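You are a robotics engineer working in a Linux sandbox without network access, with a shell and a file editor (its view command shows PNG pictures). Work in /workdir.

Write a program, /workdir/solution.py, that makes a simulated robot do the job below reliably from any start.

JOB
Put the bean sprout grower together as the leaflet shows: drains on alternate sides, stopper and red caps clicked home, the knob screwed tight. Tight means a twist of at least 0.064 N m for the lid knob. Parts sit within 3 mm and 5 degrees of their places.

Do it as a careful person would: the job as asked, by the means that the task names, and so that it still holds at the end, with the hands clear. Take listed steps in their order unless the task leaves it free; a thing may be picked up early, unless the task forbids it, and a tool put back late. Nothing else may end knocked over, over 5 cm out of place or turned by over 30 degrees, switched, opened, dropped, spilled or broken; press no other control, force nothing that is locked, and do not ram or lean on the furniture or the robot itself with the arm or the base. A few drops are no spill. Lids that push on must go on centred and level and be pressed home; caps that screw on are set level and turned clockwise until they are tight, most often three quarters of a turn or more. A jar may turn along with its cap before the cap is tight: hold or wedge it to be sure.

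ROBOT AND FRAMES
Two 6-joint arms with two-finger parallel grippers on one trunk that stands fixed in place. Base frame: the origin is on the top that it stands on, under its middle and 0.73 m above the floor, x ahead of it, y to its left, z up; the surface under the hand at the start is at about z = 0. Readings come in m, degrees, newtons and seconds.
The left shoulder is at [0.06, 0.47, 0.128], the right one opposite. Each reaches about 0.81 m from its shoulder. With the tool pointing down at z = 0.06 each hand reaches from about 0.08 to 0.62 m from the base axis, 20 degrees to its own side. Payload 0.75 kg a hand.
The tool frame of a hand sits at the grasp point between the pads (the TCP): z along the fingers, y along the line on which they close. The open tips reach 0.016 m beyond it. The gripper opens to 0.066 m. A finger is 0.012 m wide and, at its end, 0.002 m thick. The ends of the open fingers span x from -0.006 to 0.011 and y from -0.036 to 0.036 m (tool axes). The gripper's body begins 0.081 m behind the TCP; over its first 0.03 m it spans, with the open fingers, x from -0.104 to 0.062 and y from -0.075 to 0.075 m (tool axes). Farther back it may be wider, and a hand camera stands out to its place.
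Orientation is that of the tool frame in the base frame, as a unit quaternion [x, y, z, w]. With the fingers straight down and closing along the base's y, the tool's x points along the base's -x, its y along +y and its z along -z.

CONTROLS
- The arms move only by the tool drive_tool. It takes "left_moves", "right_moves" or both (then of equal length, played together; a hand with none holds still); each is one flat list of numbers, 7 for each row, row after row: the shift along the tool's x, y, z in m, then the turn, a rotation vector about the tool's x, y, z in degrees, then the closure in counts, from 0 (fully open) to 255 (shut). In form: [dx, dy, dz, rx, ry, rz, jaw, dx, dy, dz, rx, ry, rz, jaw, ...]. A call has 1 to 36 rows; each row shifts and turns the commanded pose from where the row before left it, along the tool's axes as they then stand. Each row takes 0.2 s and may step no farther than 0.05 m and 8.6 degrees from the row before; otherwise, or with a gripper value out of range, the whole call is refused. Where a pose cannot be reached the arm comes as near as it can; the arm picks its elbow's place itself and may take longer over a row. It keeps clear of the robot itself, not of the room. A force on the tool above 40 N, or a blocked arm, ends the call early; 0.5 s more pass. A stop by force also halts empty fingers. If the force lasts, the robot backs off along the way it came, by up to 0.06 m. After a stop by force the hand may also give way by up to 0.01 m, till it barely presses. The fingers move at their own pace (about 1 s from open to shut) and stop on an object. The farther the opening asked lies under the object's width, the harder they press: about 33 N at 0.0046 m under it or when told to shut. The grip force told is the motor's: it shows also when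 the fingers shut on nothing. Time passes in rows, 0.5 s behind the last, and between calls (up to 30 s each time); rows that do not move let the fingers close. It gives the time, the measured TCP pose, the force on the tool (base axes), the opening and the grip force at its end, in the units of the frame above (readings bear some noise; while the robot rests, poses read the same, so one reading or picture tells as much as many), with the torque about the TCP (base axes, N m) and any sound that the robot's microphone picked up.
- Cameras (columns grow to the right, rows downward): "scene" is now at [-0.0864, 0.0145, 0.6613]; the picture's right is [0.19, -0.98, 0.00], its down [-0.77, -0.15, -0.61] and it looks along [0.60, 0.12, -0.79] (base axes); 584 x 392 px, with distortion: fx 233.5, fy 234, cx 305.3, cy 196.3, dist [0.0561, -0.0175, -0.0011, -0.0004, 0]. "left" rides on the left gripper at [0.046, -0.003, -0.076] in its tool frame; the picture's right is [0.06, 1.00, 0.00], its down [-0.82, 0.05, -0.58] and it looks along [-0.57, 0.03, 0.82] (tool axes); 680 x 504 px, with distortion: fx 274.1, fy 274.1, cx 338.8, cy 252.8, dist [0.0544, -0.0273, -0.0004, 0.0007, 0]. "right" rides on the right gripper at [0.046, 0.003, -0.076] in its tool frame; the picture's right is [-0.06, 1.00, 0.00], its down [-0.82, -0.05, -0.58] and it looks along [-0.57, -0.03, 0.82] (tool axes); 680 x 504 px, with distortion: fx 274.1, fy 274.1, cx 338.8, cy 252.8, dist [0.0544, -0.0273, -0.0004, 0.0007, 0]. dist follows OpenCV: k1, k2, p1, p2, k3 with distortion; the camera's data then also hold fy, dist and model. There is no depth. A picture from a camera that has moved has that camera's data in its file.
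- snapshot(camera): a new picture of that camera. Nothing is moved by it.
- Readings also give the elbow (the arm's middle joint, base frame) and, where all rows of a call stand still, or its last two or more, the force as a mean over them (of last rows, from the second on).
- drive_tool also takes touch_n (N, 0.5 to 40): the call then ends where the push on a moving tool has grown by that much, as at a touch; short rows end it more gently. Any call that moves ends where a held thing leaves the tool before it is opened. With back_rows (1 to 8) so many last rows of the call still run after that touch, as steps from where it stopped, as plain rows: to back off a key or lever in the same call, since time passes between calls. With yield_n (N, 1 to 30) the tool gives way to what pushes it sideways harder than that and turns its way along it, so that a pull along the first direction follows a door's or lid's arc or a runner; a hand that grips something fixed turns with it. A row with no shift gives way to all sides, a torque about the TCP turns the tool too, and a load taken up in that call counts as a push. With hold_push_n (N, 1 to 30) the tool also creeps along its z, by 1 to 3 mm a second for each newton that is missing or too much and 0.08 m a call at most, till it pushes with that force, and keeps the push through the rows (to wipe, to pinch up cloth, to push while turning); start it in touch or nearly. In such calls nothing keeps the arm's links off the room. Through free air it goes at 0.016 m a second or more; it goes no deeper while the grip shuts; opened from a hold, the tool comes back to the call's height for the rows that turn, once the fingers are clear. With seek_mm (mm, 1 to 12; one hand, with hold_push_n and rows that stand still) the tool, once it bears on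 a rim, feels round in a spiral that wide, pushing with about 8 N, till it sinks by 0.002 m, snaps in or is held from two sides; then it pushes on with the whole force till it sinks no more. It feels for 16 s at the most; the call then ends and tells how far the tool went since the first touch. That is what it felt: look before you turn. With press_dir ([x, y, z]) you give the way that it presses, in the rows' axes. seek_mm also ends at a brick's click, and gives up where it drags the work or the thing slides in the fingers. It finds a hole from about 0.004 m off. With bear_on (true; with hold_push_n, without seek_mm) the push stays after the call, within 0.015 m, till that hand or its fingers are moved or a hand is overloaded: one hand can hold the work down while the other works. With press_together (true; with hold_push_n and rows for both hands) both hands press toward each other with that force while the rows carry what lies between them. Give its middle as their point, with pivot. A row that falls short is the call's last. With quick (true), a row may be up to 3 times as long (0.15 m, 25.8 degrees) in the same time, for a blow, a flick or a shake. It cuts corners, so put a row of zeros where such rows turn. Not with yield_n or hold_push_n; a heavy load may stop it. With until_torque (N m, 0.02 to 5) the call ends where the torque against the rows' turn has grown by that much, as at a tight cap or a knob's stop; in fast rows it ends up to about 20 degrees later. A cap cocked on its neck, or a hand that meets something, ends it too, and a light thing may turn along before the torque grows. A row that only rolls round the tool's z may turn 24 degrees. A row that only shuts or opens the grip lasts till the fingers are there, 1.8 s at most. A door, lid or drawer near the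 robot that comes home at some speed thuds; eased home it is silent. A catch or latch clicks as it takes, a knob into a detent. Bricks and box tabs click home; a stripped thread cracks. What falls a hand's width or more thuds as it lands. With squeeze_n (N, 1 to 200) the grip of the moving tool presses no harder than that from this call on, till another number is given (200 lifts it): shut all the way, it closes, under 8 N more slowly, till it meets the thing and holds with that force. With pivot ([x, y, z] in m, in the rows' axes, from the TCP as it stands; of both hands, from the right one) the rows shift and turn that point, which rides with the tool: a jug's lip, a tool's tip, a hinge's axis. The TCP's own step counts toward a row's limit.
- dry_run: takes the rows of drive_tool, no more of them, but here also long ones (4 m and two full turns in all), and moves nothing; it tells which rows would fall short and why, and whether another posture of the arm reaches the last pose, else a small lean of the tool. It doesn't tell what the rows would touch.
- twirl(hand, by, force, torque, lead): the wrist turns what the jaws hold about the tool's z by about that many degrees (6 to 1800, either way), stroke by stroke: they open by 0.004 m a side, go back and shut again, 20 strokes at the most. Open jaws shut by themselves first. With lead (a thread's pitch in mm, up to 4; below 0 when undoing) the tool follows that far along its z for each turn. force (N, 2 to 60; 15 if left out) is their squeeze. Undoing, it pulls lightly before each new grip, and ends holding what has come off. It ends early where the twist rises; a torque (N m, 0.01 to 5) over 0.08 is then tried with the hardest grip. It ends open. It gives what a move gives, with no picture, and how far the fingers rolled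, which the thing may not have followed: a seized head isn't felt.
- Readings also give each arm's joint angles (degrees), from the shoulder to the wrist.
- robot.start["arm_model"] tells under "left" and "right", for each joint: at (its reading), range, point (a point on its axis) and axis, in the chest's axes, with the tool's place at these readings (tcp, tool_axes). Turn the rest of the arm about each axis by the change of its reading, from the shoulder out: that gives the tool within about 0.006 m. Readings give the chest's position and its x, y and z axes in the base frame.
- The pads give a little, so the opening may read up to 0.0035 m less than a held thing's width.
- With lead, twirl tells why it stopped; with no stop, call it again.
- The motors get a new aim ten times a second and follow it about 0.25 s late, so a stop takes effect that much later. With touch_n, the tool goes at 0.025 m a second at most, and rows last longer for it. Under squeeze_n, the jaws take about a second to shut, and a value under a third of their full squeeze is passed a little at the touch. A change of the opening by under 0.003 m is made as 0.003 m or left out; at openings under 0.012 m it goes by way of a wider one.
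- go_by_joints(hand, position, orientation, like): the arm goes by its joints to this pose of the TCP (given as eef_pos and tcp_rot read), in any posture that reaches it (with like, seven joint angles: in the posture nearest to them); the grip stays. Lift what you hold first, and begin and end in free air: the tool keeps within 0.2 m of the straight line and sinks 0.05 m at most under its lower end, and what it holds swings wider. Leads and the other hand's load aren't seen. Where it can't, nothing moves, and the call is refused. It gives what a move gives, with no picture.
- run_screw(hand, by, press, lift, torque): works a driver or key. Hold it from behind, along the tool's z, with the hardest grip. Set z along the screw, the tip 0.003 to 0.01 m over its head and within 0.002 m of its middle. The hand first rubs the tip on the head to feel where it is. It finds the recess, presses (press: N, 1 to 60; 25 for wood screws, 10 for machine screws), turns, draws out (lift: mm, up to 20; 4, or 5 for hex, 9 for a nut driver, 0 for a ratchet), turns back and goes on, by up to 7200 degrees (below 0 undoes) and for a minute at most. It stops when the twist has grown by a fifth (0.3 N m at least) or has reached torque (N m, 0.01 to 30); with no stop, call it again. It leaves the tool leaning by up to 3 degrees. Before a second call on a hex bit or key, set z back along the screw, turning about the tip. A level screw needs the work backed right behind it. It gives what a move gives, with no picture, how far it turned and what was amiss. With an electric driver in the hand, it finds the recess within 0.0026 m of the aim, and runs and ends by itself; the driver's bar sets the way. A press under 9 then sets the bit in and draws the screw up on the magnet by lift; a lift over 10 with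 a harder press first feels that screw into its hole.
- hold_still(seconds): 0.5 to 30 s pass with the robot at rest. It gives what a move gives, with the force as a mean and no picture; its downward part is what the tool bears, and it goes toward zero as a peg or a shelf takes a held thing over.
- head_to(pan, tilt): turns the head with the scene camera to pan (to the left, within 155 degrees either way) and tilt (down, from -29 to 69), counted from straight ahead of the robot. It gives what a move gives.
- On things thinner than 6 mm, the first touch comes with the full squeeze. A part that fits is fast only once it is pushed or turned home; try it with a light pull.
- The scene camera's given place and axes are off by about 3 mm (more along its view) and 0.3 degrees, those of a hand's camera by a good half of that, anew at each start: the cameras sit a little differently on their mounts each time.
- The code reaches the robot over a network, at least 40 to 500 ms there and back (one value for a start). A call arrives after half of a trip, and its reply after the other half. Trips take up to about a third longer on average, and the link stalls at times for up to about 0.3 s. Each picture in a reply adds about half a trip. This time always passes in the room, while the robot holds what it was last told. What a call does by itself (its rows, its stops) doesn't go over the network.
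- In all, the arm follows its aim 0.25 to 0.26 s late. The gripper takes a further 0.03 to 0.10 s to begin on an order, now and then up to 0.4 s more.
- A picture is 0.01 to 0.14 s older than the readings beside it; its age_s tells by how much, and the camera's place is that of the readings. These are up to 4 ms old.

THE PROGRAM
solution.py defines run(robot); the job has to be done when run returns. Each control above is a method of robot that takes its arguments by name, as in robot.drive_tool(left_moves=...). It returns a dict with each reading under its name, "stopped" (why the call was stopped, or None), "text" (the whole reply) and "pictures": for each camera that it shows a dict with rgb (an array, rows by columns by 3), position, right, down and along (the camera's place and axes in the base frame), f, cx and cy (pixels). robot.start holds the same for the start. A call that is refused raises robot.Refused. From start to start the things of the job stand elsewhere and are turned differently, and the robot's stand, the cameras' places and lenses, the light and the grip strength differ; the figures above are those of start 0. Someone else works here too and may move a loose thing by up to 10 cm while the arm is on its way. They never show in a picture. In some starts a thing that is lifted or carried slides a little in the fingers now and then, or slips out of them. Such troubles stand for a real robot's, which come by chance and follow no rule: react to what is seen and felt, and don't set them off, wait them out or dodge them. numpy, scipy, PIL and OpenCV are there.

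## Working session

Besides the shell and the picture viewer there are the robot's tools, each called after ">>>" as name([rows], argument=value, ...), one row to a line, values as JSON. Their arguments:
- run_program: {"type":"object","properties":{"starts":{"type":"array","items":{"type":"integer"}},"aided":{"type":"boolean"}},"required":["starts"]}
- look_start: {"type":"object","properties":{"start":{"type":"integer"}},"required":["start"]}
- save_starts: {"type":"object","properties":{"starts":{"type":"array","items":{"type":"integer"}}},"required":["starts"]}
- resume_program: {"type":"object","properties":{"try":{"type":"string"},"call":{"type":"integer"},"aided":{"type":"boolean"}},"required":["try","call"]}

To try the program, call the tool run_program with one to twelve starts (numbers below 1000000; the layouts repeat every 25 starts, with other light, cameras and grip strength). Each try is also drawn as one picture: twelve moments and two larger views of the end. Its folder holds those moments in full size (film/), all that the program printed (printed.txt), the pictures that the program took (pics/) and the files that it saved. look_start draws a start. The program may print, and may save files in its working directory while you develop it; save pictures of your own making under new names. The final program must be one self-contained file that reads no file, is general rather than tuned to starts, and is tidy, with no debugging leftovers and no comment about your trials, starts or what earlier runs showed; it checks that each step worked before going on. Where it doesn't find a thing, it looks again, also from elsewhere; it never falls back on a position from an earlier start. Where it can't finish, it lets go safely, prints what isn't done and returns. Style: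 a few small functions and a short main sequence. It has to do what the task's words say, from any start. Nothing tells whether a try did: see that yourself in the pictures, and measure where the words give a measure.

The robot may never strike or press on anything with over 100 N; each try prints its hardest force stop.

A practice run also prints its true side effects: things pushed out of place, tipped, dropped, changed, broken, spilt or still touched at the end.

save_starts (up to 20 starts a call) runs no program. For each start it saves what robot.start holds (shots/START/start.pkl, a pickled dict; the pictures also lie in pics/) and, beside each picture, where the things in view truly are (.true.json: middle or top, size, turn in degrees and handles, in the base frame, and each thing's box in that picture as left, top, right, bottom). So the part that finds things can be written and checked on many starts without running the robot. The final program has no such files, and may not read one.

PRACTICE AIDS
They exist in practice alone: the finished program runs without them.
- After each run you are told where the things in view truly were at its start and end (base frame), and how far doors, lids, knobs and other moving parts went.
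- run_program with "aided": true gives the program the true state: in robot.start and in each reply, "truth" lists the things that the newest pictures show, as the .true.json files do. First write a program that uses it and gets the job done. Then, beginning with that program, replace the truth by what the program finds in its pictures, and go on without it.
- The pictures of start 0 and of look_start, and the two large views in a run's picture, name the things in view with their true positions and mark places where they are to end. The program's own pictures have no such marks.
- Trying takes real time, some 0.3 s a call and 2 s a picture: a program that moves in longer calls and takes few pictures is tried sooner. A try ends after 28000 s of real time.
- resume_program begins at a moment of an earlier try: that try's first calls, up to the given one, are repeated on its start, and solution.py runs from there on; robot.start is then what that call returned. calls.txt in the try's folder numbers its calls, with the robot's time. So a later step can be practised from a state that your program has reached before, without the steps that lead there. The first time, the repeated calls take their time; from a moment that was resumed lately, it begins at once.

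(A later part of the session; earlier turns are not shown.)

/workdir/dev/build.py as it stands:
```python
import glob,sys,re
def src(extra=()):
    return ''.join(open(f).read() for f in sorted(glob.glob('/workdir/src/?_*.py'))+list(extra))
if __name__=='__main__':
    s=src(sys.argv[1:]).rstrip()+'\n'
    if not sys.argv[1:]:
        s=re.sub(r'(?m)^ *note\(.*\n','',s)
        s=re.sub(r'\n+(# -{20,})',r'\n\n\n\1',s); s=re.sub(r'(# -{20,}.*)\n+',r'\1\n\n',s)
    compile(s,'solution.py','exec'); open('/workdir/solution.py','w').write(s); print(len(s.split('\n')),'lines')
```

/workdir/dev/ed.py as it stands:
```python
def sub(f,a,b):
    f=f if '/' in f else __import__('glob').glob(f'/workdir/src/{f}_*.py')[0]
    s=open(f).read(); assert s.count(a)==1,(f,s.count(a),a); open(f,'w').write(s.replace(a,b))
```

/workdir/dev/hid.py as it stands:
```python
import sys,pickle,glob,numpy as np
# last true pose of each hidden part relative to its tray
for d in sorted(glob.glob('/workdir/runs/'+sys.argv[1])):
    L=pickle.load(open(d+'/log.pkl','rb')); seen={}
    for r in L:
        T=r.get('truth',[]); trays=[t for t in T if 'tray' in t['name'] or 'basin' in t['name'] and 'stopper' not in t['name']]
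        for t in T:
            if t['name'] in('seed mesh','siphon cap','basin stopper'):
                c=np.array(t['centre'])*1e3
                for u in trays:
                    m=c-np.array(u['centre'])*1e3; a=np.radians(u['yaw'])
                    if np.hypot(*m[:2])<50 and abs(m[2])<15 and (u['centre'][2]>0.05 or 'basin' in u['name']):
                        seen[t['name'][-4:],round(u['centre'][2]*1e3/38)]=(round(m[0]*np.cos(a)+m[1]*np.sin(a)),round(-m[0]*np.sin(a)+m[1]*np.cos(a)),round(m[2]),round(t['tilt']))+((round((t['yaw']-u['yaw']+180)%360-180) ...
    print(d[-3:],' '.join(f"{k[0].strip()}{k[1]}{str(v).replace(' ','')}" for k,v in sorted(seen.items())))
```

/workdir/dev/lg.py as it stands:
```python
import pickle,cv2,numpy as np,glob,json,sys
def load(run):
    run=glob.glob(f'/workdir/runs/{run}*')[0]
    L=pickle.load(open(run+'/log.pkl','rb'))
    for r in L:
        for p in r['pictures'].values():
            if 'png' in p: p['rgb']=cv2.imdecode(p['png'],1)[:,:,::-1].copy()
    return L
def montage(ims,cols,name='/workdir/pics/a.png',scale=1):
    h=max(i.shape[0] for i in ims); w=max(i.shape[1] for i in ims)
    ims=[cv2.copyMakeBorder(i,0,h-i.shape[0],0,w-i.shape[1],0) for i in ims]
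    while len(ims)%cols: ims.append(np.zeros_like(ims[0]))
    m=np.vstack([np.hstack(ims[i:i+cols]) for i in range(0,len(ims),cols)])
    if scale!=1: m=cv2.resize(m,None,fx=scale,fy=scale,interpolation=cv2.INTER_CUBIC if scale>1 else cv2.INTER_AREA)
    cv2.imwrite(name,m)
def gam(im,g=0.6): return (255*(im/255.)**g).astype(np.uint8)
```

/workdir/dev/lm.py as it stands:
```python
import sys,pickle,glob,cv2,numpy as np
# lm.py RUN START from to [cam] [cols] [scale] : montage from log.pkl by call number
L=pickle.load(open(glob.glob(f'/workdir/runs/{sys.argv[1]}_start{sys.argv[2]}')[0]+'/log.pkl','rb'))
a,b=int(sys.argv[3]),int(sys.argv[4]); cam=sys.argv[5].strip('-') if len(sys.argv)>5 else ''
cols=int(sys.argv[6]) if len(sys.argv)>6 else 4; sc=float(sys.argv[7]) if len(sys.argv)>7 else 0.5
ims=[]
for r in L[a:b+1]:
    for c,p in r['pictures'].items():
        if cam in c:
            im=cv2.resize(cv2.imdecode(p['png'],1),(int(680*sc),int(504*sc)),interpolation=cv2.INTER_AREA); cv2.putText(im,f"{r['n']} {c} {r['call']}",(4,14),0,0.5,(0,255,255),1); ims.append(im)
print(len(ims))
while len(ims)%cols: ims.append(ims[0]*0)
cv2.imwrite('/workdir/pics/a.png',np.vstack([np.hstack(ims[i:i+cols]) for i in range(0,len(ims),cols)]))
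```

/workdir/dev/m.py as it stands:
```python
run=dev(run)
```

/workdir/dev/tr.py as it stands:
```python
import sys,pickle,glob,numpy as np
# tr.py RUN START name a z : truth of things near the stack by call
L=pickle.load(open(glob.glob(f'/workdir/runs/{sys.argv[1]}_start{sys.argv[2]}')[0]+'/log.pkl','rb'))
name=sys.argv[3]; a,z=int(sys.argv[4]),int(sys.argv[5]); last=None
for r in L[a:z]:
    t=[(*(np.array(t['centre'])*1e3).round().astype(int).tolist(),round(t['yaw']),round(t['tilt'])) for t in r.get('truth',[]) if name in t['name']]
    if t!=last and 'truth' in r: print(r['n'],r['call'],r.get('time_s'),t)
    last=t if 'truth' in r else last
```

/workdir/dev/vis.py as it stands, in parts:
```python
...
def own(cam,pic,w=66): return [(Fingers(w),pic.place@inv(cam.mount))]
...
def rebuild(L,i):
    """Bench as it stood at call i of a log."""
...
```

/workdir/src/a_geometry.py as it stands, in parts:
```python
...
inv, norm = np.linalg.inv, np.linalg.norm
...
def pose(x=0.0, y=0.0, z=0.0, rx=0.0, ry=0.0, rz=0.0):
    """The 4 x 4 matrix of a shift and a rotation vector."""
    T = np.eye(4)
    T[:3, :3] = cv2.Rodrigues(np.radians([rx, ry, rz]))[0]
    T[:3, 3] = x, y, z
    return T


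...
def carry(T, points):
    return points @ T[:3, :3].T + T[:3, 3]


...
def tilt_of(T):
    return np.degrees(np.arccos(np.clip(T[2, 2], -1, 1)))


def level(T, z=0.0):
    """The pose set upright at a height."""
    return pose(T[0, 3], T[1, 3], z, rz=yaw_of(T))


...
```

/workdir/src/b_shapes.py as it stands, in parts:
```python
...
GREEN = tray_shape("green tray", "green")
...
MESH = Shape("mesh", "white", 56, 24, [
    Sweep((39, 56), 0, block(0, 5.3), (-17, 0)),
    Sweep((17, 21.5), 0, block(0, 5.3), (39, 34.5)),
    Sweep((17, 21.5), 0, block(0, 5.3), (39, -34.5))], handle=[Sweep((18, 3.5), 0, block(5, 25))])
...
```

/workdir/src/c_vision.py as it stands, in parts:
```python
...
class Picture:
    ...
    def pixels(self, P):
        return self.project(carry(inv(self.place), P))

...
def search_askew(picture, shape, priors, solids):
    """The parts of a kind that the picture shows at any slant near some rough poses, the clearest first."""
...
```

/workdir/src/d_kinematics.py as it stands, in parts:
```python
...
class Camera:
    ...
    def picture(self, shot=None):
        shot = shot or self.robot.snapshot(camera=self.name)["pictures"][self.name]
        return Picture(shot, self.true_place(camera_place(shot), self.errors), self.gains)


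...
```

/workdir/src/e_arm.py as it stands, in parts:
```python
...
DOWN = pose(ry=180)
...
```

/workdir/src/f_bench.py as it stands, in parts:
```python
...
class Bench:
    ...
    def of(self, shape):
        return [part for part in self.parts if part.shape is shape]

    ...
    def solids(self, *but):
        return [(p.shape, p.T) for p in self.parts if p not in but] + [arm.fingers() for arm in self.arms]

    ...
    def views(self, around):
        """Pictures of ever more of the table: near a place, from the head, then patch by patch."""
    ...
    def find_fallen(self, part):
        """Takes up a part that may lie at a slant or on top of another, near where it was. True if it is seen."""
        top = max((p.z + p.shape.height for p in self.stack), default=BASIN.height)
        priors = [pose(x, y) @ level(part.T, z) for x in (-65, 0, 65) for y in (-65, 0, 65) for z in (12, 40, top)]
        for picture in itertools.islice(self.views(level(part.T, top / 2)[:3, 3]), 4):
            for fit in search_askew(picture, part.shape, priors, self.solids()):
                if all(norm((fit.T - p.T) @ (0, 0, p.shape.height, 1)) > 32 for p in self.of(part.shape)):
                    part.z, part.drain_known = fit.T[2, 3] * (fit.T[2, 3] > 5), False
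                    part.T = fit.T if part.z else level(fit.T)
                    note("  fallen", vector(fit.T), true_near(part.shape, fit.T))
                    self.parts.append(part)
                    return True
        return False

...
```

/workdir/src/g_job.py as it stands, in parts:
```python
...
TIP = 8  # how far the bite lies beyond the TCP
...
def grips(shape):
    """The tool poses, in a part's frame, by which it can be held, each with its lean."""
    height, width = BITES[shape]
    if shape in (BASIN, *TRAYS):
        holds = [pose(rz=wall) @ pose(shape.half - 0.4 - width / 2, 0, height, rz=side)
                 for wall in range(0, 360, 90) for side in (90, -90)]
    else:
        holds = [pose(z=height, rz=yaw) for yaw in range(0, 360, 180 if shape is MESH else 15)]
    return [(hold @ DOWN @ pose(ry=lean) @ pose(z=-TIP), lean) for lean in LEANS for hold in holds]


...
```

```bash
cd /workdir/dev; cat > fall2.py <<'EOF'
from vis import *
for run,a,z in (('046_start358',214,237),('047_start358',168,200),('044_start358',78,148)):
    L=load(run)
    for i in range(a,z):
        for c,p in L[i]['pictures'].items():
            b=rebuild(L,i)
            if len(b.of(GREEN))==3: continue
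            cam={'scene':b.head,'left':b.left.camera,'right':b.right.camera}[c]
            pic=cam.picture(p); solids=[(q.shape,q.T) for q in b.parts]+(own(cam,pic) if c!='scene' else [])
            last=[T for j in range(i,0,-1) for n,T in L[j]['state']['parts'] if n=='green tray' and sum(n=='green tray' for n,_ in L[j]['state']['parts'])==3 and all(norm((T-q.T)[:3,3])>5 for q in b.of(GREEN))][0]
            pri=[pose(x,y)@level(last,zz) for x in(-65,0,65) for y in(-65,0,65) for zz in(12,40,93 if '044' not in run else 55)]
            fits=search_askew(pic,GREEN,pri,solids); eye=pic.place[:3,3]
            tr=[(np.round(np.array(t['centre'])*1e3),t['tilt']) for t in L[i].get('truth',[]) if t['name']=='sprouting tray']
            print(run,i,c,tr); seen=[]
            for f in fits:
                if any(norm((f.T-s)[:3,3])<6 for s in seen): continue
                seen.append(f.T); top=carry(f.T,np.array([0,0,44.]))
                d=min(norm(np.cross(carry(q.T,np.array([0,0,44.]))-eye,(top-eye)/norm(top-eye))) for q in b.of(GREEN))
                print('    ',carry(f.T,np.array([0,0,22.])).round(),'tilt %d'%tilt_of(f.T),'%.2f %d %.2f'%(f.share,f.count,f.score),'ray %.0f'%d)
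EOF
python3 fall2.py | sed 's/array//g'
```

```text
046_start358 219 left [(([220.,  13.,  71.]), 0), (([247., 144.,  44.]), 25), (([437., 178.,  22.]), 0)]
     [246. 142.  46.] tilt 25 0.91 159 0.30 ray 140
     [220.  21.  94.] tilt 13 0.90 102 0.44 ray 10
046_start358 236 left [(([220.,  13.,  71.]), 0), (([247., 144.,  44.]), 25), (([437., 178.,  22.]), 0)]
     [219.  12.  72.] tilt 0 1.00 99 0.35 ray 2
     [245. 143.  45.] tilt 24 0.93 107 0.26 ray 138
     [219.  11.  66.] tilt 6 0.89 98 0.28 ray 2
047_start358 174 left [(([220.,  14.,  71.]), 0), (([231., 123.,  61.]), 57), (([437., 178.,  22.]), 0)]
     [211.  10.  58.] tilt 7 0.95 72 0.43 ray 3
047_start358 176 scene [(([220.,  14.,  71.]), 0), (([231., 123.,  61.]), 57), (([437., 178.,  22.]), 0)]
     [213.  14.  76.] tilt 3 0.94 105 0.38 ray 3
     [205.  13.  90.] tilt 6 0.90 114 0.33 ray 1
     [370. 143.  98.] tilt 14 0.83 105 0.22 ray 16
     [355. 137. 116.] tilt 17 0.77 97 0.20 ray 18
047_start358 182 left [(([220.,  14.,  71.]), 0), (([231., 123.,  61.]), 57), (([437., 178.,  22.]), 0)]
     [435. 178.  22.] tilt 0 1.00 138 0.56 ray 2
047_start358 184 scene [(([220.,  14.,  71.]), 0), (([231., 123.,  61.]), 57), (([437., 178.,  22.]), 0)]
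     [370. 143.  97.] tilt 14 0.84 106 0.22 ray 16
     [361. 140. 109.] tilt 16 0.83 105 0.21 ray 17
     [355. 138. 115.] tilt 16 0.78 98 0.20 ray 18
     [364. 141. 103.] tilt 18 0.77 97 0.19 ray 18
047_start358 188 left [(([220.,  14.,  71.]), 0), (([231., 123.,  61.]), 57), (([437., 178.,  22.]), 0)]
     [229. 111.  37.] tilt 33 0.95 101 0.76 ray 114
     [230. 108.  47.] tilt 29 0.90 95 0.68 ray 109
     [434. 176.  25.] tilt 4 0.90 87 0.57 ray 2
047_start358 192 left [(([220.,  14.,  71.]), 0), (([231., 123.,  61.]), 57), (([437., 178.,  22.]), 0)]
     [216.  18.  64.] tilt 13 0.80 78 0.38 ray 6
     [222.  17.  62.] tilt 11 0.75 77 0.33 ray 6
047_start358 194 scene [(([220.,  14.,  71.]), 0), (([231., 123.,  61.]), 57), (([437., 178.,  22.]), 0)]
     [239. 124.  42.] tilt 55 0.98 114 0.73 ray 118
     [235. 123.  49.] tilt 56 1.00 106 0.76 ray 118
     [209.  13.  82.] tilt 5 0.92 116 0.38 ray 2
     [204.  12.  93.] tilt 6 0.84 106 0.29 ray 1
     [352. 137. 119.] tilt 17 0.75 95 0.19 ray 18
044_start358 85 left [(([220.,  38.,  77.]), 0), (([261., 354.,  22.]), 0), (([437., 178.,  22.]), 0)]
     [218.  37.  78.] tilt 0 0.90 131 0.52 ray 261
     [220.  33.  29.] tilt 3 0.83 119 0.36 ray 248
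044_start358 106 left [(([206., 140.,  47.]), 30), (([261., 354.,  22.]), 0), (([437., 178.,  22.]), 0)]
     [204. 139.  48.] tilt 29 1.00 149 0.51 ray 207
     [204. 136.  38.] tilt 11 0.76 75 0.29 ray 219
044_start358 128 left [(([251.,  64.,  77.]), 0), (([261., 354.,  22.]), 0), (([437., 178.,  22.]), 0)]
     [249.  63.  77.] tilt 0 1.00 134 0.52 ray 224
```

```bash
cd /workdir/dev; cat > e4.py <<'EOF'
from ed import sub
sub('f','''        for picture in itertools.islice(self.views(level(part.T, top / 2)[:3, 3]), 4):
            for fit in search_askew(picture, part.shape, priors, self.solids()):
                if all(norm((fit.T - p.T) @ (0, 0, p.shape.height, 1)) > 32 for p in self.of(part.shape)):
''','''        crown = np.array([0, 0, part.shape.height])
        for picture in itertools.islice(self.views(level(part.T, top / 2)[:3, 3]), 4):
            known = [picture.pixels(carry(p.T, crown)) for p in self.of(part.shape)]
            for fit in search_askew(picture, part.shape, priors, self.solids()):
                if all(norm(picture.pixels(carry(fit.T, crown)) - uv) > 13 for uv in known):
''')
sub('g','''    return [(hold @ DOWN @ pose(ry=lean) @ pose(z=-TIP), lean) for lean in LEANS for hold in holds]
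''','''    rise = 0.14 * (shape is MESH)  # leaning fingertips would touch its plate
    return [(pose(z=rise * abs(lean)) @ hold @ DOWN @ pose(ry=lean) @ pose(z=-TIP), lean)
            for lean in LEANS for hold in holds]
''')
EOF
python3 e4.py; python3 fake.py 3 2>&1 | tail -5; python3 build.py logger.py m.py
```

```text
3 spot(200,-24,-89) |S |G seeg32 |M seem43 |C |G |M |C |G |M |C |B |C |L |K seel45 rows 2393 cpu 12s
1869 lines
```

>>> run_program(starts=[368,369,370,371,372,373,374,375,376,377,378,379], aided=true)

```text
start 368: the program ran to its end; ended at 807 s after 462 calls; force stops 0; side effects: none; picture: runs/048_start368/film.png
truly, at the start (base frame, m): drip basin middle [0.306, 0.018, 0.028], turned -90.0 degrees; sprouting tray middle [0.124, 0.153, 0.022], turned -70.0 degrees; seed mesh middle [0.151, -0.047, 0.012], turned -92.0 degrees; sprouting tray middle [0.243, 0.326, 0.022], turned -103.0 degrees; seed mesh middle [0.206, -0.24, 0.012], turned -107.0 degrees; sprouting tray middle [0.403, 0.181, 0.022], turned -89.0 degrees; seed mesh middle [0.367, -0.164, 0.012], turned -83.0 degrees; watering tray middle [0.408, 0.363, 0.022], turned -95.0 degrees; grower lid middle [0.409, -0.357, 0.018], turned -103.0 degrees; basin stopper middle [0.453, 0.083, 0.017], turned -86.0 degrees; siphon cap middle [0.309, 0.158, 0.012], turned -97.0 degrees; siphon cap middle [0.405, 0.076, 0.012], turned -107.0 degrees; siphon cap middle [0.404, -0.005, 0.012], turned -62.0 degrees; siphon cap middle [0.435, -0.045, 0.012], turned -76.0 degrees; lid knob middle [0.452, 0.003, 0.013], turned -77.0 degrees; sprout grower leaflet middle [0.626, -0.063, 0.133], turned -98.0 degrees
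truly, at the end (base frame, m): drip basin middle [0.211, -0.014, 0.028], turned -90.0 degrees; sprouting tray middle [0.211, -0.015, 0.071], turned -90.0 degrees; sprouting tray middle [0.211, -0.016, 0.109], turned 90.0 degrees; sprouting tray middle [0.211, -0.016, 0.147], turned -90.0 degrees; watering tray middle [0.21, -0.017, 0.185], turned 91.0 degrees; grower lid middle [0.21, -0.016, 0.219], turned -90.0 degrees; lid knob middle [0.21, -0.016, 0.238], turned -92.0 degrees; mung bean tin middle [0.342, 0.51, 0.067], turned -90.0 degrees; rinsing jug middle [0.351, -0.51, 0.06], turned -90.0 degrees
The grower is put together.

start 369: the program ran to its end; ended at 766 s after 435 calls; force stops 0; side effects: none; picture: runs/048_start369/film.png
truly, at the start (base frame, m): drip basin middle [0.275, -0.055, 0.028], turned -98.0 degrees; sprouting tray middle [0.203, 0.124, 0.022], turned -76.0 degrees; seed mesh middle [0.229, -0.229, 0.012], turned -92.0 degrees; sprouting tray middle [0.201, 0.312, 0.022], turned -75.0 degrees; seed mesh middle [0.248, -0.377, 0.012], turned -83.0 degrees; sprouting tray middle [0.388, 0.106, 0.022], turned -92.0 degrees; seed mesh middle [0.382, -0.238, 0.012], turned -88.0 degrees; watering tray middle [0.383, 0.279, 0.022], turned -105.0 degrees; grower lid middle [0.463, -0.412, 0.018], turned -99.0 degrees; basin stopper middle [0.491, 0.026, 0.017], turned -82.0 degrees; siphon cap middle [0.389, -0.007, 0.012], turned -92.0 degrees; siphon cap middle [0.403, -0.044, 0.012], turned -91.0 degrees; siphon cap middle [0.404, -0.128, 0.012], turned -62.0 degrees; siphon cap middle [0.447, -0.154, 0.012], turned -79.0 degrees; lid knob middle [0.454, -0.062, 0.013], turned -101.0 degrees; sprout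 grower leaflet middle [0.629, -0.014, 0.133], turned -89.0 degrees
truly, at the end (base frame, m): drip basin middle [0.207, -0.043, 0.028], turned -92.0 degrees; sprouting tray middle [0.207, -0.043, 0.071], turned -92.0 degrees; sprouting tray middle [0.206, -0.044, 0.147], turned -92.0 degrees; sprouting tray middle [0.206, -0.044, 0.109], turned 88.0 degrees; watering tray middle [0.206, -0.044, 0.185], turned 88.0 degrees; grower lid middle [0.206, -0.045, 0.219], turned -92.0 degrees; lid knob middle [0.206, -0.045, 0.238], turned 32.0 degrees; mung bean tin middle [0.342, 0.46, 0.067], turned -90.0 degrees; rinsing jug middle [0.351, -0.56, 0.06], turned -90.0 degrees
Trying again: the mesh is not in the fingers.
The grower is put together.

start 370: the program ran to its end; ended at 894 s after 456 calls; force stops 0; side effects: none; picture: runs/048_start370/film.png
truly, at the start (base frame, m): drip basin middle [0.292, -0.055, 0.028], turned -103.0 degrees; sprouting tray middle [0.227, 0.133, 0.022], turned -92.0 degrees; seed mesh middle [0.245, -0.225, 0.012], turned -93.0 degrees; sprouting tray middle [0.226, 0.308, 0.022], turned -85.0 degrees; seed mesh middle [0.25, -0.367, 0.012], turned -76.0 degrees; sprouting tray middle [0.377, 0.11, 0.022], turned -92.0 degrees; seed mesh middle [0.391, -0.224, 0.012], turned -88.0 degrees; watering tray middle [0.418, 0.286, 0.022], turned -91.0 degrees; grower lid middle [0.472, -0.406, 0.018], turned -74.0 degrees; basin stopper middle [0.479, 0.032, 0.017], turned -85.0 degrees; siphon cap middle [0.423, 0.0, 0.012], turned -94.0 degrees; siphon cap middle [0.415, -0.043, 0.012], turned -97.0 degrees; siphon cap middle [0.416, -0.092, 0.012], turned -82.0 degrees; siphon cap middle [0.403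, -0.14, 0.012], turned -104.0 degrees; lid knob middle [0.488, -0.042, 0.013], turned -79.0 degrees; sprout grower leaflet middle [0.665, 0.055, 0.133], turned -99.0 degrees
truly, at the end (base frame, m): drip basin middle [0.207, -0.025, 0.028], turned -92.0 degrees; sprouting tray middle [0.207, -0.025, 0.071], turned -92.0 degrees; sprouting tray middle [0.207, -0.026, 0.109], turned 87.0 degrees; sprouting tray middle [0.207, -0.026, 0.147], turned -93.0 degrees; watering tray middle [0.206, -0.027, 0.185], turned 87.0 degrees; grower lid middle [0.207, -0.027, 0.219], turned -93.0 degrees; lid knob middle [0.207, -0.027, 0.238], turned 22.0 degrees; mung bean tin middle [0.342, 0.46, 0.067], turned -90.0 degrees; rinsing jug middle [0.351, -0.56, 0.06], turned -90.0 degrees
Trying again: the mesh is not in the fingers.
The grower is put together.

start 371: the program ran to its end; ended at 744 s after 465 calls; force stops 0; side effects: none; picture: runs/048_start371/film.png
truly, at the start (base frame, m): drip basin middle [0.291, -0.01, 0.028], turned -85.0 degrees; sprouting tray middle [0.201, 0.172, 0.022], turned -74.0 degrees; seed mesh middle [0.196, -0.163, 0.012], turned -91.0 degrees; sprouting tray middle [0.244, 0.352, 0.022], turned -119.0 degrees; seed mesh middle [0.195, -0.346, 0.012], turned -107.0 degrees; sprouting tray middle [0.381, 0.18, 0.022], turned -98.0 degrees; seed mesh middle [0.377, -0.164, 0.012], turned -91.0 degrees; watering tray middle [0.411, 0.352, 0.022], turned -85.0 degrees; grower lid middle [0.444, -0.36, 0.018], turned -95.0 degrees; basin stopper middle [0.472, 0.06, 0.017], turned -119.0 degrees; siphon cap middle [0.397, 0.056, 0.012], turned -100.0 degrees; siphon cap middle [0.411, 0.015, 0.012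], turned -96.0 degrees; siphon cap middle [0.406, -0.021, 0.012], turned -92.0 degrees; siphon cap middle [0.474, -0.067, 0.012], turned -87.0 degrees; lid knob middle [0.471, -0.002, 0.013], turned -70.0 degrees; sprout grower leaflet middle [0.614, -0.026, 0.133], turned -89.0 degrees
truly, at the end (base frame, m): drip basin middle [0.222, -0.019, 0.028], turned -83.0 degrees; sprouting tray middle [0.222, -0.019, 0.071], turned -83.0 degrees; sprouting tray middle [0.222, -0.018, 0.109], turned 97.0 degrees; sprouting tray middle [0.222, -0.018, 0.147], turned -83.0 degrees; watering tray middle [0.222, -0.017, 0.185], turned 97.0 degrees; grower lid middle [0.222, -0.018, 0.219], turned -83.0 degrees; lid knob middle [0.222, -0.018, 0.238], turned -78.0 degrees; mung bean tin middle [0.342, 0.51, 0.067], turned -90.0 degrees; rinsing jug middle [0.351, -0.51, 0.06], turned -90.0 degrees
The grower is put together.

start 372: the program ran to its end; ended at 817 s after 469 calls; force stops 0; side effects: none; picture: runs/048_start372/film.png
truly, at the start (base frame, m): drip basin middle [0.262, -0.008, 0.028], turned -99.0 degrees; sprouting tray middle [0.188, 0.162, 0.022], turned -80.0 degrees; seed mesh middle [0.217, -0.169, 0.012], turned -100.0 degrees; sprouting tray middle [0.228, 0.336, 0.022], turned -66.0 degrees; seed mesh middle [0.157, -0.331, 0.012], turned -117.0 degrees; sprouting tray middle [0.419, 0.156, 0.022], turned -85.0 degrees; seed mesh middle [0.396, -0.178, 0.012], turned -89.0 degrees; watering tray middle [0.431, 0.313, 0.022], turned -89.0 degrees; grower lid middle [0.41, -0.337, 0.018], turned -92.0 degrees; basin stopper middle [0.469, 0.051, 0.017], turned -93.0 degrees; siphon cap middle [0.407, 0.049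, 0.012], turned -57.0 degrees; siphon cap middle [0.412, 0.001, 0.012], turned -115.0 degrees; siphon cap middle [0.388, -0.067, 0.012], turned -55.0 degrees; siphon cap middle [0.486, -0.102, 0.012], turned -76.0 degrees; lid knob middle [0.47, 0.003, 0.013], turned -88.0 degrees; sprout grower leaflet middle [0.649, -0.1, 0.133], turned -102.0 degrees
truly, at the end (base frame, m): drip basin middle [0.211, -0.012, 0.028], turned -86.0 degrees; sprouting tray middle [0.211, -0.012, 0.071], turned -87.0 degrees; sprouting tray middle [0.211, -0.013, 0.147], turned -87.0 degrees; sprouting tray middle [0.211, -0.012, 0.109], turned 93.0 degrees; watering tray middle [0.211, -0.013, 0.185], turned 93.0 degrees; grower lid middle [0.211, -0.013, 0.219], turned -86.0 degrees; lid knob middle [0.211, -0.013, 0.238], turned -10.0 degrees; mung bean tin middle [0.342, 0.51, 0.067], turned -90.0 degrees; rinsing jug middle [0.351, -0.51, 0.06], turned -90.0 degrees
The grower is put together.

start 373: the program ran to its end; ended at 894 s after 464 calls; force stops 0; side effects: none; picture: runs/048_start373/film.png
truly, at the start (base frame, m): drip basin middle [0.283, -0.005, 0.028], turned -78.0 degrees; sprouting tray middle [0.263, 0.177, 0.022], turned -92.0 degrees; seed mesh middle [0.201, -0.175, 0.012], turned -84.0 degrees; sprouting tray middle [0.245, 0.372, 0.022], turned -92.0 degrees; seed mesh middle [0.218, -0.356, 0.012], turned -120.0 degrees; sprouting tray middle [0.427, 0.171, 0.022], turned -86.0 degrees; seed mesh middle [0.412, -0.197, 0.012], turned -103.0 degrees; watering tray middle [0.435, 0.347, 0.022], turned -101.0 degrees; grower lid middle [0.395, -0.368, 0.018], turned -92.0 degrees; basin stopper middle [0.474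, 0.051, 0.017], turned -82.0 degrees; siphon cap middle [0.419, 0.059, 0.012], turned -107.0 degrees; siphon cap middle [0.411, 0.005, 0.012], turned -95.0 degrees; siphon cap middle [0.408, -0.077, 0.012], turned -84.0 degrees; siphon cap middle [0.487, -0.072, 0.012], turned -68.0 degrees; lid knob middle [0.455, -0.012, 0.013], turned -89.0 degrees; sprout grower leaflet middle [0.626, -0.088, 0.133], turned -92.0 degrees
truly, at the end (base frame, m): drip basin middle [0.207, -0.019, 0.028], turned -89.0 degrees; sprouting tray middle [0.207, -0.021, 0.147], turned -89.0 degrees; sprouting tray middle [0.207, -0.02, 0.109], turned 91.0 degrees; sprouting tray middle [0.207, -0.02, 0.071], turned -89.0 degrees; watering tray middle [0.206, -0.021, 0.185], turned 91.0 degrees; grower lid middle [0.206, -0.021, 0.219], turned -89.0 degrees; lid knob middle [0.206, -0.021, 0.238], turned -73.0 degrees; mung bean tin middle [0.342, 0.51, 0.067], turned -90.0 degrees; rinsing jug middle [0.351, -0.51, 0.06], turned -90.0 degrees
Trying again: the right arm has not got there.
The grower is put together.

start 374: the program ran to its end; ended at 804 s after 462 calls; force stops 0; side effects: none; picture: runs/048_start374/film.png
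truly, at the start (base frame, m): drip basin middle [0.3, -0.006, 0.028], turned -94.0 degrees; sprouting tray middle [0.252, 0.166, 0.022], turned -77.0 degrees; seed mesh middle [0.126, -0.087, 0.012], turned -107.0 degrees; sprouting tray middle [0.254, 0.341, 0.022], turned -96.0 degrees; seed mesh middle [0.185, -0.289, 0.012], turned -69.0 degrees; sprouting tray middle [0.414, 0.188, 0.022], turned -91.0 degrees; seed mesh middle [0.356, -0.162, 0.012], turned -81.0 degrees; watering tray middle [0.417, 0.37, 0.022], turned -93.0 degrees; grower lid middle [0.484, -0.326, 0.018], turned -106.0 degrees; basin stopper middle [0.476, 0.063, 0.017], turned -72.0 degrees; siphon cap middle [0.423, 0.061, 0.012], turned -71.0 degrees; siphon cap middle [0.398, 0.022, 0.012], turned -97.0 degrees; siphon cap middle [0.406, -0.053, 0.012], turned -78.0 degrees; siphon cap middle [0.468, -0.107, 0.012], turned -108.0 degrees; lid knob middle [0.472, 0.005, 0.013], turned -93.0 degrees; sprout grower leaflet middle [0.619, 0.055, 0.133], turned -93.0 degrees
truly, at the end (base frame, m): drip basin middle [0.21, -0.014, 0.028], turned -87.0 degrees; sprouting tray middle [0.21, -0.014, 0.071], turned -87.0 degrees; sprouting tray middle [0.21, -0.014, 0.109], turned 93.0 degrees; sprouting tray middle [0.21, -0.014, 0.147], turned -87.0 degrees; watering tray middle [0.21, -0.014, 0.185], turned 93.0 degrees; grower lid middle [0.21, -0.015, 0.219], turned -87.0 degrees; lid knob middle [0.21, -0.015, 0.238], turned -90.0 degrees; mung bean tin middle [0.342, 0.51, 0.067], turned -90.0 degrees; rinsing jug middle [0.351, -0.51, 0.06], turned -90.0 degrees
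The grower is put together.

start 375: the program ran to its end; ended at 776 s after 467 calls; force stops 0; side effects: none; picture: runs/048_start375/film.png
truly, at the start (base frame, m): drip basin middle [0.264, -0.008, 0.028], turned -86.0 degrees; sprouting tray middle [0.189, 0.164, 0.022], turned -70.0 degrees; seed mesh middle [0.253, -0.172, 0.012], turned -84.0 degrees; sprouting tray middle [0.236, 0.35, 0.022], turned -78.0 degrees; seed mesh middle [0.215, -0.328, 0.012], turned -100.0 degrees; sprouting tray middle [0.481, 0.169, 0.022], turned -84.0 degrees; seed mesh middle [0.449, -0.164, 0.012], turned -96.0 degrees; watering tray middle [0.478, 0.35, 0.022], turned -109.0 degrees; grower lid middle [0.432, -0.32, 0.018], turned -100.0 degrees; basin stopper middle [0.355, 0.094, 0.017], turned -95.0 degrees; siphon cap middle [0.415, -0.072, 0.012], turned -76.0 degrees; siphon cap middle [0.362, -0.028, 0.012], turned -97.0 degrees; siphon cap middle [0.419, -0.015, 0.012], turned -110.0 degrees; siphon cap middle [0.438, 0.061, 0.012], turned -103.0 degrees; lid knob middle [0.517, 0.019, 0.013], turned -87.0 degrees; mung bean tin middle [0.342, 0.51, 0.067], turned -90.0 degrees
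truly, at the end (base frame, m): drip basin middle [0.207, -0.014, 0.028], turned -89.0 degrees; sprouting tray middle [0.207, -0.015, 0.071], turned -89.0 degrees; sprouting tray middle [0.207, -0.016, 0.109], turned 91.0 degrees; sprouting tray middle [0.207, -0.016, 0.147], turned -89.0 degrees; watering tray middle [0.207, -0.017, 0.185], turned 91.0 degrees; grower lid middle [0.207, -0.017, 0.219], turned -90.0 degrees; lid knob middle [0.207, -0.017, 0.238], turned -12.0 degrees; mung bean tin middle [0.342, 0.51, 0.067], turned -90.0 degrees; rinsing jug middle [0.351, -0.51, 0.06], turned -90.0 degrees
The grower is put together.

start 376: the program ran to its end; ended at 935 s after 457 calls; force stops 0; side effects: none; picture: runs/048_start376/film.png
truly, at the start (base frame, m): drip basin middle [0.267, -0.052, 0.028], turned -69.0 degrees; sprouting tray middle [0.268, 0.129, 0.022], turned -91.0 degrees; seed mesh middle [0.251, -0.219, 0.012], turned -85.0 degrees; sprouting tray middle [0.191, 0.279, 0.022], turned -100.0 degrees; seed mesh middle [0.204, -0.358, 0.012], turned -94.0 degrees; sprouting tray middle [0.411, 0.124, 0.022], turned -88.0 degrees; seed mesh middle [0.417, -0.23, 0.012], turned -71.0 degrees; watering tray middle [0.389, 0.296, 0.022], turned -93.0 degrees; grower lid middle [0.448, -0.406, 0.018], turned -92.0 degrees; basin stopper middle [0.477, 0.001, 0.017], turned -67.0 degrees; siphon cap middle [0.421, 0.029, 0.012], turned -68.0 degrees; siphon cap middle [0.426, -0.016, 0.012], turned -89.0 degrees; siphon cap middle [0.386, -0.077, 0.012], turned -75.0 degrees; siphon cap middle [0.471, -0.096, 0.012], turned -79.0 degrees; lid knob middle [0.474, -0.053, 0.013], turned -93.0 degrees; mung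 bean tin middle [0.342, 0.46, 0.067], turned -90.0 degrees
truly, at the end (base frame, m): drip basin middle [0.209, -0.027, 0.028], turned -91.0 degrees; sprouting tray middle [0.209, -0.027, 0.071], turned -91.0 degrees; sprouting tray middle [0.209, -0.028, 0.109], turned 89.0 degrees; sprouting tray middle [0.209, -0.028, 0.147], turned -91.0 degrees; watering tray middle [0.208, -0.029, 0.185], turned 89.0 degrees; grower lid middle [0.208, -0.029, 0.219], turned -91.0 degrees; lid knob middle [0.208, -0.029, 0.238], turned -64.0 degrees; mung bean tin middle [0.342, 0.46, 0.067], turned -90.0 degrees; rinsing jug middle [0.351, -0.56, 0.06], turned -90.0 degrees
The grower is put together.

start 377: the program ran to its end; ended at 800 s after 439 calls; force stops 0; side effects: none; picture: runs/048_start377/film.png
truly, at the start (base frame, m): drip basin middle [0.246, 0.01, 0.028], turned -84.0 degrees; sprouting tray middle [0.239, 0.173, 0.022], turned -98.0 degrees; seed mesh middle [0.254, -0.164, 0.012], turned -83.0 degrees; sprouting tray middle [0.253, 0.345, 0.022], turned -102.0 degrees; seed mesh middle [0.221, -0.337, 0.012], turned -77.0 degrees; sprouting tray middle [0.402, 0.176, 0.022], turned -79.0 degrees; seed mesh middle [0.415, -0.161, 0.012], turned -80.0 degrees; watering tray middle [0.435, 0.349, 0.022], turned -77.0 degrees; grower lid middle [0.425, -0.325, 0.018], turned -108.0 degrees; basin stopper middle [0.356, 0.054, 0.017], turned -63.0 degrees; siphon cap middle [0.353, -0.016, 0.012], turned -73.0 degrees; siphon cap middle [0.402, 0.057, 0.012], turned -104.0 degrees; siphon cap middle [0.367, -0.056, 0.012], turned -59.0 degrees; siphon cap middle [0.456, 0.039, 0.012], turned -119.0 degrees; lid knob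 middle [0.453, -0.013, 0.013], turned -78.0 degrees; sprout grower leaflet middle [0.645, -0.113, 0.133], turned -81.0 degrees
truly, at the end (base frame, m): drip basin middle [0.202, -0.015, 0.028], turned -89.0 degrees; sprouting tray middle [0.203, -0.015, 0.071], turned -89.0 degrees; sprouting tray middle [0.202, -0.014, 0.147], turned -88.0 degrees; sprouting tray middle [0.202, -0.014, 0.109], turned 91.0 degrees; watering tray middle [0.202, -0.013, 0.185], turned 92.0 degrees; grower lid middle [0.202, -0.013, 0.219], turned -87.0 degrees; lid knob middle [0.202, -0.013, 0.238], turned 14.0 degrees; mung bean tin middle [0.342, 0.51, 0.067], turned -90.0 degrees; rinsing jug middle [0.351, -0.51, 0.06], turned -90.0 degrees
The grower is put together.

start 378: the program ran to its end; ended at 714 s after 448 calls; force stops 0; side effects: none; picture: runs/048_start378/film.png
truly, at the start (base frame, m): drip basin middle [0.242, -0.061, 0.028], turned -102.0 degrees; sprouting tray middle [0.217, 0.129, 0.022], turned -94.0 degrees; seed mesh middle [0.22, -0.231, 0.012], turned -88.0 degrees; sprouting tray middle [0.161, 0.293, 0.022], turned -82.0 degrees; seed mesh middle [0.073, -0.245, 0.012], turned -90.0 degrees; sprouting tray middle [0.398, 0.135, 0.022], turned -88.0 degrees; seed mesh middle [0.373, -0.224, 0.012], turned -96.0 degrees; watering tray middle [0.332, 0.305, 0.022], turned -84.0 degrees; grower lid middle [0.367, -0.391, 0.018], turned -123.0 degrees; basin stopper middle [0.424, 0.015, 0.017], turned -69.0 degrees; siphon cap middle [0.378, 0.033, 0.012], turned -74.0 degrees; siphon cap middle [0.358, -0.036, 0.012], turned -100.0 degrees; siphon cap middle [0.351, -0.092, 0.012], turned -71.0 degrees; siphon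 cap middle [0.443, -0.129, 0.012], turned -92.0 degrees; lid knob middle [0.44, -0.047, 0.013], turned -51.0 degrees; rinsing jug middle [0.301, -0.56, 0.06], turned -90.0 degrees
truly, at the end (base frame, m): drip basin middle [0.209, -0.033, 0.028], turned -91.0 degrees; sprouting tray middle [0.209, -0.034, 0.071], turned -91.0 degrees; sprouting tray middle [0.209, -0.033, 0.147], turned -90.0 degrees; sprouting tray middle [0.209, -0.033, 0.109], turned 89.0 degrees; watering tray middle [0.209, -0.033, 0.185], turned 90.0 degrees; grower lid middle [0.209, -0.033, 0.219], turned -89.0 degrees; lid knob middle [0.209, -0.033, 0.238], turned 10.0 degrees; mung bean tin middle [0.292, 0.46, 0.067], turned -90.0 degrees; rinsing jug middle [0.301, -0.56, 0.06], turned -90.0 degrees
The grower is put together.

start 379: the program ran to its end; ended at 754 s after 417 calls; force stops 0; side effects: none; picture: runs/048_start379/film.png
truly, at the start (base frame, m): drip basin middle [0.257, 0.0, 0.028], turned -108.0 degrees; sprouting tray middle [0.187, 0.179, 0.022], turned -90.0 degrees; seed mesh middle [0.27, -0.165, 0.012], turned -94.0 degrees; sprouting tray middle [0.255, 0.33, 0.022], turned -85.0 degrees; seed mesh middle [0.312, -0.321, 0.012], turned -109.0 degrees; sprouting tray middle [0.428, 0.169, 0.022], turned -87.0 degrees; seed mesh middle [0.42, -0.16, 0.012], turned -84.0 degrees; watering tray middle [0.42, 0.341, 0.022], turned -88.0 degrees; grower lid middle [0.494, -0.341, 0.018], turned -59.0 degrees; basin stopper middle [0.461, 0.04, 0.017], turned -87.0 degrees; siphon cap middle [0.33, 0.142, 0.012], turned -114.0 degrees; siphon cap middle [0.376, 0.021, 0.012], turned -68.0 degrees; siphon cap middle [0.388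, -0.041, 0.012], turned -85.0 degrees; siphon cap middle [0.464, -0.059, 0.012], turned -75.0 degrees; lid knob middle [0.465, -0.011, 0.013], turned -101.0 degrees; mung bean tin middle [0.342, 0.51, 0.067], turned -90.0 degrees
truly, at the end (base frame, m): drip basin middle [0.208, 0.017, 0.028], turned -105.0 degrees; sprouting tray middle [0.208, 0.017, 0.071], turned -105.0 degrees; sprouting tray middle [0.21, 0.017, 0.147], turned -105.0 degrees; sprouting tray middle [0.209, 0.017, 0.109], turned 75.0 degrees; watering tray middle [0.21, 0.017, 0.185], turned 75.0 degrees; grower lid middle [0.21, 0.017, 0.219], turned -104.0 degrees; lid knob middle [0.21, 0.017, 0.238], turned -97.0 degrees; mung bean tin middle [0.342, 0.51, 0.067], turned -90.0 degrees; rinsing jug middle [0.351, -0.51, 0.06], turned -90.0 degrees
The grower is put together.
```

```bash
cd /workdir/dev; python3 hid.py '048_*' | cut -c1-200; grep -h "tight" ../runs/048*/notes.txt | cut -c1-120; for s in 369 370 373; do echo == $s; grep -B7 -A1 TROUBLE ../runs/048_start$s/notes.txt | cut -c1-200; done
```

```text
368 cap2(36,0,-2,0) cap3(36,1,-2,0) cap4(36,0,-2,0) cap5(36,-1,-2,0) mesh2(0,-1,-2,0,1) mesh3(0,1,-2,0,0) mesh4(0,-1,-2,0,0) pper1(0,0,-8,0)
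369 cap2(36,-1,-2,0) cap3(36,-1,-2,0) cap4(36,0,-2,0) cap5(36,0,-2,0) mesh2(0,0,-2,0,-1) mesh3(1,0,-2,0,0) mesh4(0,1,-2,0,0) pper1(0,0,-8,0)
370 cap2(36,0,-2,0) cap3(36,0,-2,0) cap4(36,0,-2,0) cap5(36,0,-2,0) mesh2(0,1,-2,0,0) mesh3(1,0,-2,0,0) mesh4(0,-1,-2,0,0) pper1(0,0,-8,0)
371 cap2(36,0,-2,0) cap3(35,0,-2,0) cap4(36,0,-2,0) cap5(35,0,-2,0) mesh2(0,0,-2,0,0) mesh3(0,0,-2,0,0) mesh4(0,0,-2,0,0) pper1(0,0,-8,0)
372 cap2(36,0,-1,0) cap3(36,0,-2,0) cap4(36,0,-2,0) cap5(36,0,-2,0) mesh2(0,0,-2,0,0) mesh3(-1,0,-2,0,0) mesh4(0,0,-2,0,0) pper1(0,0,-8,0)
373 cap2(36,0,-2,0) cap3(36,0,-2,0) cap4(36,-1,-2,0) cap5(36,0,-2,0) mesh2(0,0,-2,0,0) mesh3(0,0,-2,0,0) mesh4(-1,0,-2,0,0) pper1(0,0,-8,0)
374 cap2(36,0,-2,0) cap3(36,0,-2,0) cap4(36,0,-2,0) cap5(36,0,-2,0) mesh2(-1,0,-2,0,0) mesh3(1,0,-2,0,0) mesh4(-1,0,-2,0,0) pper1(0,0,-8,0)
375 cap2(36,-1,-2,0) cap3(36,-1,-2,0) cap4(36,-1,-2,0) cap5(36,0,-1,0) mesh2(0,0,-2,0,0) mesh3(1,0,-2,0,0) mesh4(0,0,-2,0,0) pper1(0,0,-8,0)
376 cap2(36,0,-2,0) cap3(36,0,-2,0) cap4(36,0,-2,0) cap5(36,0,-2,0) mesh2(0,0,-2,0,0) mesh3(0,0,-2,0,0) mesh4(0,0,-2,0,0) pper1(0,0,-8,0)
377 cap2(36,-1,-2,0) cap3(36,0,-2,0) cap4(36,0,-2,0) cap5(36,0,-2,0) mesh2(0,-1,-2,0,0) mesh3(0,-1,-2,0,0) mesh4(0,0,-2,0,0) pper1(0,0,-8,0)
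378 cap2(36,0,-2,0) cap3(36,1,-2,0) cap4(36,0,-2,0) cap5(36,0,-2,0) mesh2(-1,0,-2,0,0) mesh3(0,0,-2,0,0) mesh4(0,0,-2,0,0) pper1(0,0,-8,0)
379 cap2(36,0,-2,0) cap3(36,0,-2,0) cap4(35,-1,-2,0) cap5(36,0,-2,0) mesh2(0,0,-2,0,0) mesh3(1,0,-2,0,0) mesh4(-1,0,-2,0,0) pper1(0,0,-8,0)
  tight 14.053056557664831 [0.18, 0.04, -0.11] <210 -17 238 yaw -91 tilt 0>
  tight 17.051793517440714 [0.16, 0.04, 0.01] <206 -45 238 yaw 32 tilt 0>
  tight -0.885194125802883 [0.26, -0.03, 0.03] <206 -27 238 yaw 22 tilt 0>
  tight 0.5706678524421704 [-0.08, 0.07, -0.02] <223 -17 238 yaw -78 tilt 0>
  tight 2.0661819016873437 [0.14, 0.03, -0.03] <211 -13 238 yaw -10 tilt 0>
  tight 0.35670998588227576 [0.17, 0.15, -0.05] <206 -21 238 yaw -73 tilt 0>
  tight 18.80697271879012 [0.13, 0.07, -0.06] <210 -14 238 yaw -91 tilt 0>
  tight -0.020858984827583527 [0.1, 0.09, 0.01] <207 -17 238 yaw -12 tilt 0>
  tight 0.533710786016826 [0.2, 0.02, -0.06] <208 -29 238 yaw -64 tilt 0>
  tight 1.3417278841752704 [0.2, 0.05, -0.03] <202 -14 238 yaw 14 tilt 0>
  tight 1.3902170270698662 [0.19, -0.01, -0.03] <209 -33 238 yaw 10 tilt 0>
  tight 8.047072895087837 [-0.34, -0.02, -0.08] <210 17 238 yaw -97 tilt 0>
== 369
  travel left 12 cost 0.0 0.0
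  travel right 19 cost 0.0 0.0
  find mesh [-0.39 -0.84  0.43  0.06 -0.32  0.04] share 0.97 count 113 score 0.75
  over grip 0.40075812752945694
  over grip -2.5423756659806998
  at grip [ 0.29 -0.28  0.02  0.4  -0.14 -0.09]
  closed 0.0
  TROUBLE the mesh is not in the fingers 162
  travel right 19 cost 0.0 0.0
== 370
  travel left 19 cost 0.0 0.0
  travel right 7 cost 0.0 0.0
  find mesh [ 1.21 -0.24  0.98 -0.15  0.05  0.08] share 0.95 count 118 score 0.69
  over grip 0.7325212343225544
  over grip -0.6408077526184499
  at grip [ 0.59 -1.11  0.14  0.18 -0.26  0.25]
  closed 0.0
  TROUBLE the mesh is not in the fingers 103
  travel right 7 cost 0.0 0.0
== 373
  travel right 7 cost 0.0 0.0
  find lid [ 1.21 -1.26 -3.59  1.24 -0.08  0.34] share 0.88 count 72 score 0.64
  over grip 0.46785442171449176
  over grip 0.10987232696157534
  at grip [ 0.23 -0.33 -0.63  0.04 -0.05  0.21]
  closed 22.700000000000003
   # 353 drive_tool stopped in row 3 (right hand): the held thing left the tool; the commanded pose is now the measured one ['stopped in row 3 (right hand): the held thing left the tool; the commanded
  TROUBLE the right arm has not got there 353
  look right 0.9
```

```bash
cd /workdir/dev; python3 tr.py 048 369 "seed mesh" 152 170 | cut -c1-130 | uniq -f3 | head -5; python3 tr.py 048 370 "seed mesh" 93 110 | cut -c1-130 | uniq -f3 | head -5; grep -A12 "TROUBLE" ../runs/048_start373/notes.txt | cut -c1-220 | sed 's/np.float64//g; s/np.int64//g; s/array//g'; python3 lm.py 048 373 345 362 - 3 0.6; grep -c "does not\|stack search" ../runs/048*/notes.txt;  grep -h "^   #" ../runs/048*/notes.txt | sed 's/^   # [0-9]* //' | sed 's/[0-9.]\+/N/g' | cut -c1-150 | sort | uniq -c | sort -rn | head -20
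```

```text
152 drive_tool 261.5 [(207, -42, 69, -92, 0), (248, -377, 12, -83, 0), (382, -238, 12, -88, 0)]
158 drive_tool 273.2 [(207, -42, 69, -92, 0), (248, -377, 12, -83, 0), (296, -193, 12, -86, 0)]
93 drive_tool 185.2 [(245, -225, 12, -93, 0), (250, -367, 12, -76, 0), (391, -224, 12, -88, 0)]
100 drive_tool 199.3 [(156, -208, 12, -93, 0), (250, -367, 12, -76, 0), (391, -224, 12, -88, 0)]
  TROUBLE the right arm has not got there 353
  look right 0.9
  travel right 7 cost 0.0 0.0
  askew [(([ 394., -372.,   -8.,    2.,    1.,  -88.]), (1.0), (110), (0.77)), (([ 394., -372.,   -7.,    3.,    2.,  -88.]), (0.99), (109), (0.77)), (arr
  fallen [ 393.8  -372.17   -7.84    1.69    0.61  -88.  ] <396 -370 18 yaw -88 tilt 0>
  travel right 9 cost 0.0 0.0
  look right 1.5
  travel right 8 cost 0.0 0.0
  find blue tray [-1.76 -1.41  0.18  0.14 -0.03 -0.21] share 1.00 count 146 score 0.49
plan 21.342991246603233 right [ 393.8  -372.17    0.      0.      0.    -88.01] grip -165.00000000000003 8.537736462515939e-07 place 180.0
  travel right 11 cost 0.0 0.0
  find lid [-1.11 -0.13 -1.97 -0.86 -0.5   0.28] share 1.00 count 95 score 0.72
  over grip 1.5526055119952673
4
../runs/048_start368/notes.txt:0
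../runs/048_start369/notes.txt:0
../runs/048_start370/notes.txt:0
../runs/048_start371/notes.txt:0
../runs/048_start372/notes.txt:0
../runs/048_start373/notes.txt:0
../runs/048_start374/notes.txt:1
../runs/048_start375/notes.txt:0
../runs/048_start376/notes.txt:0
../runs/048_start377/notes.txt:0
../runs/048_start378/notes.txt:0
../runs/048_start379/notes.txt:0
     60 drive_tool None ['heard: snap']
     20 drive_tool stopped in row N (right hand): the torque grew by the amount asked; the commanded pose is now the measured one ['stopped in row N (right ha
      2 drive_tool stopped in row N (left hand): the torque grew by the amount asked; the commanded pose is now the measured one ['stopped in row N (left hand
      1 drive_tool stopped in row N (right hand): the held thing left the tool; the commanded pose is now the measured one ['stopped in row N (right hand): th
```

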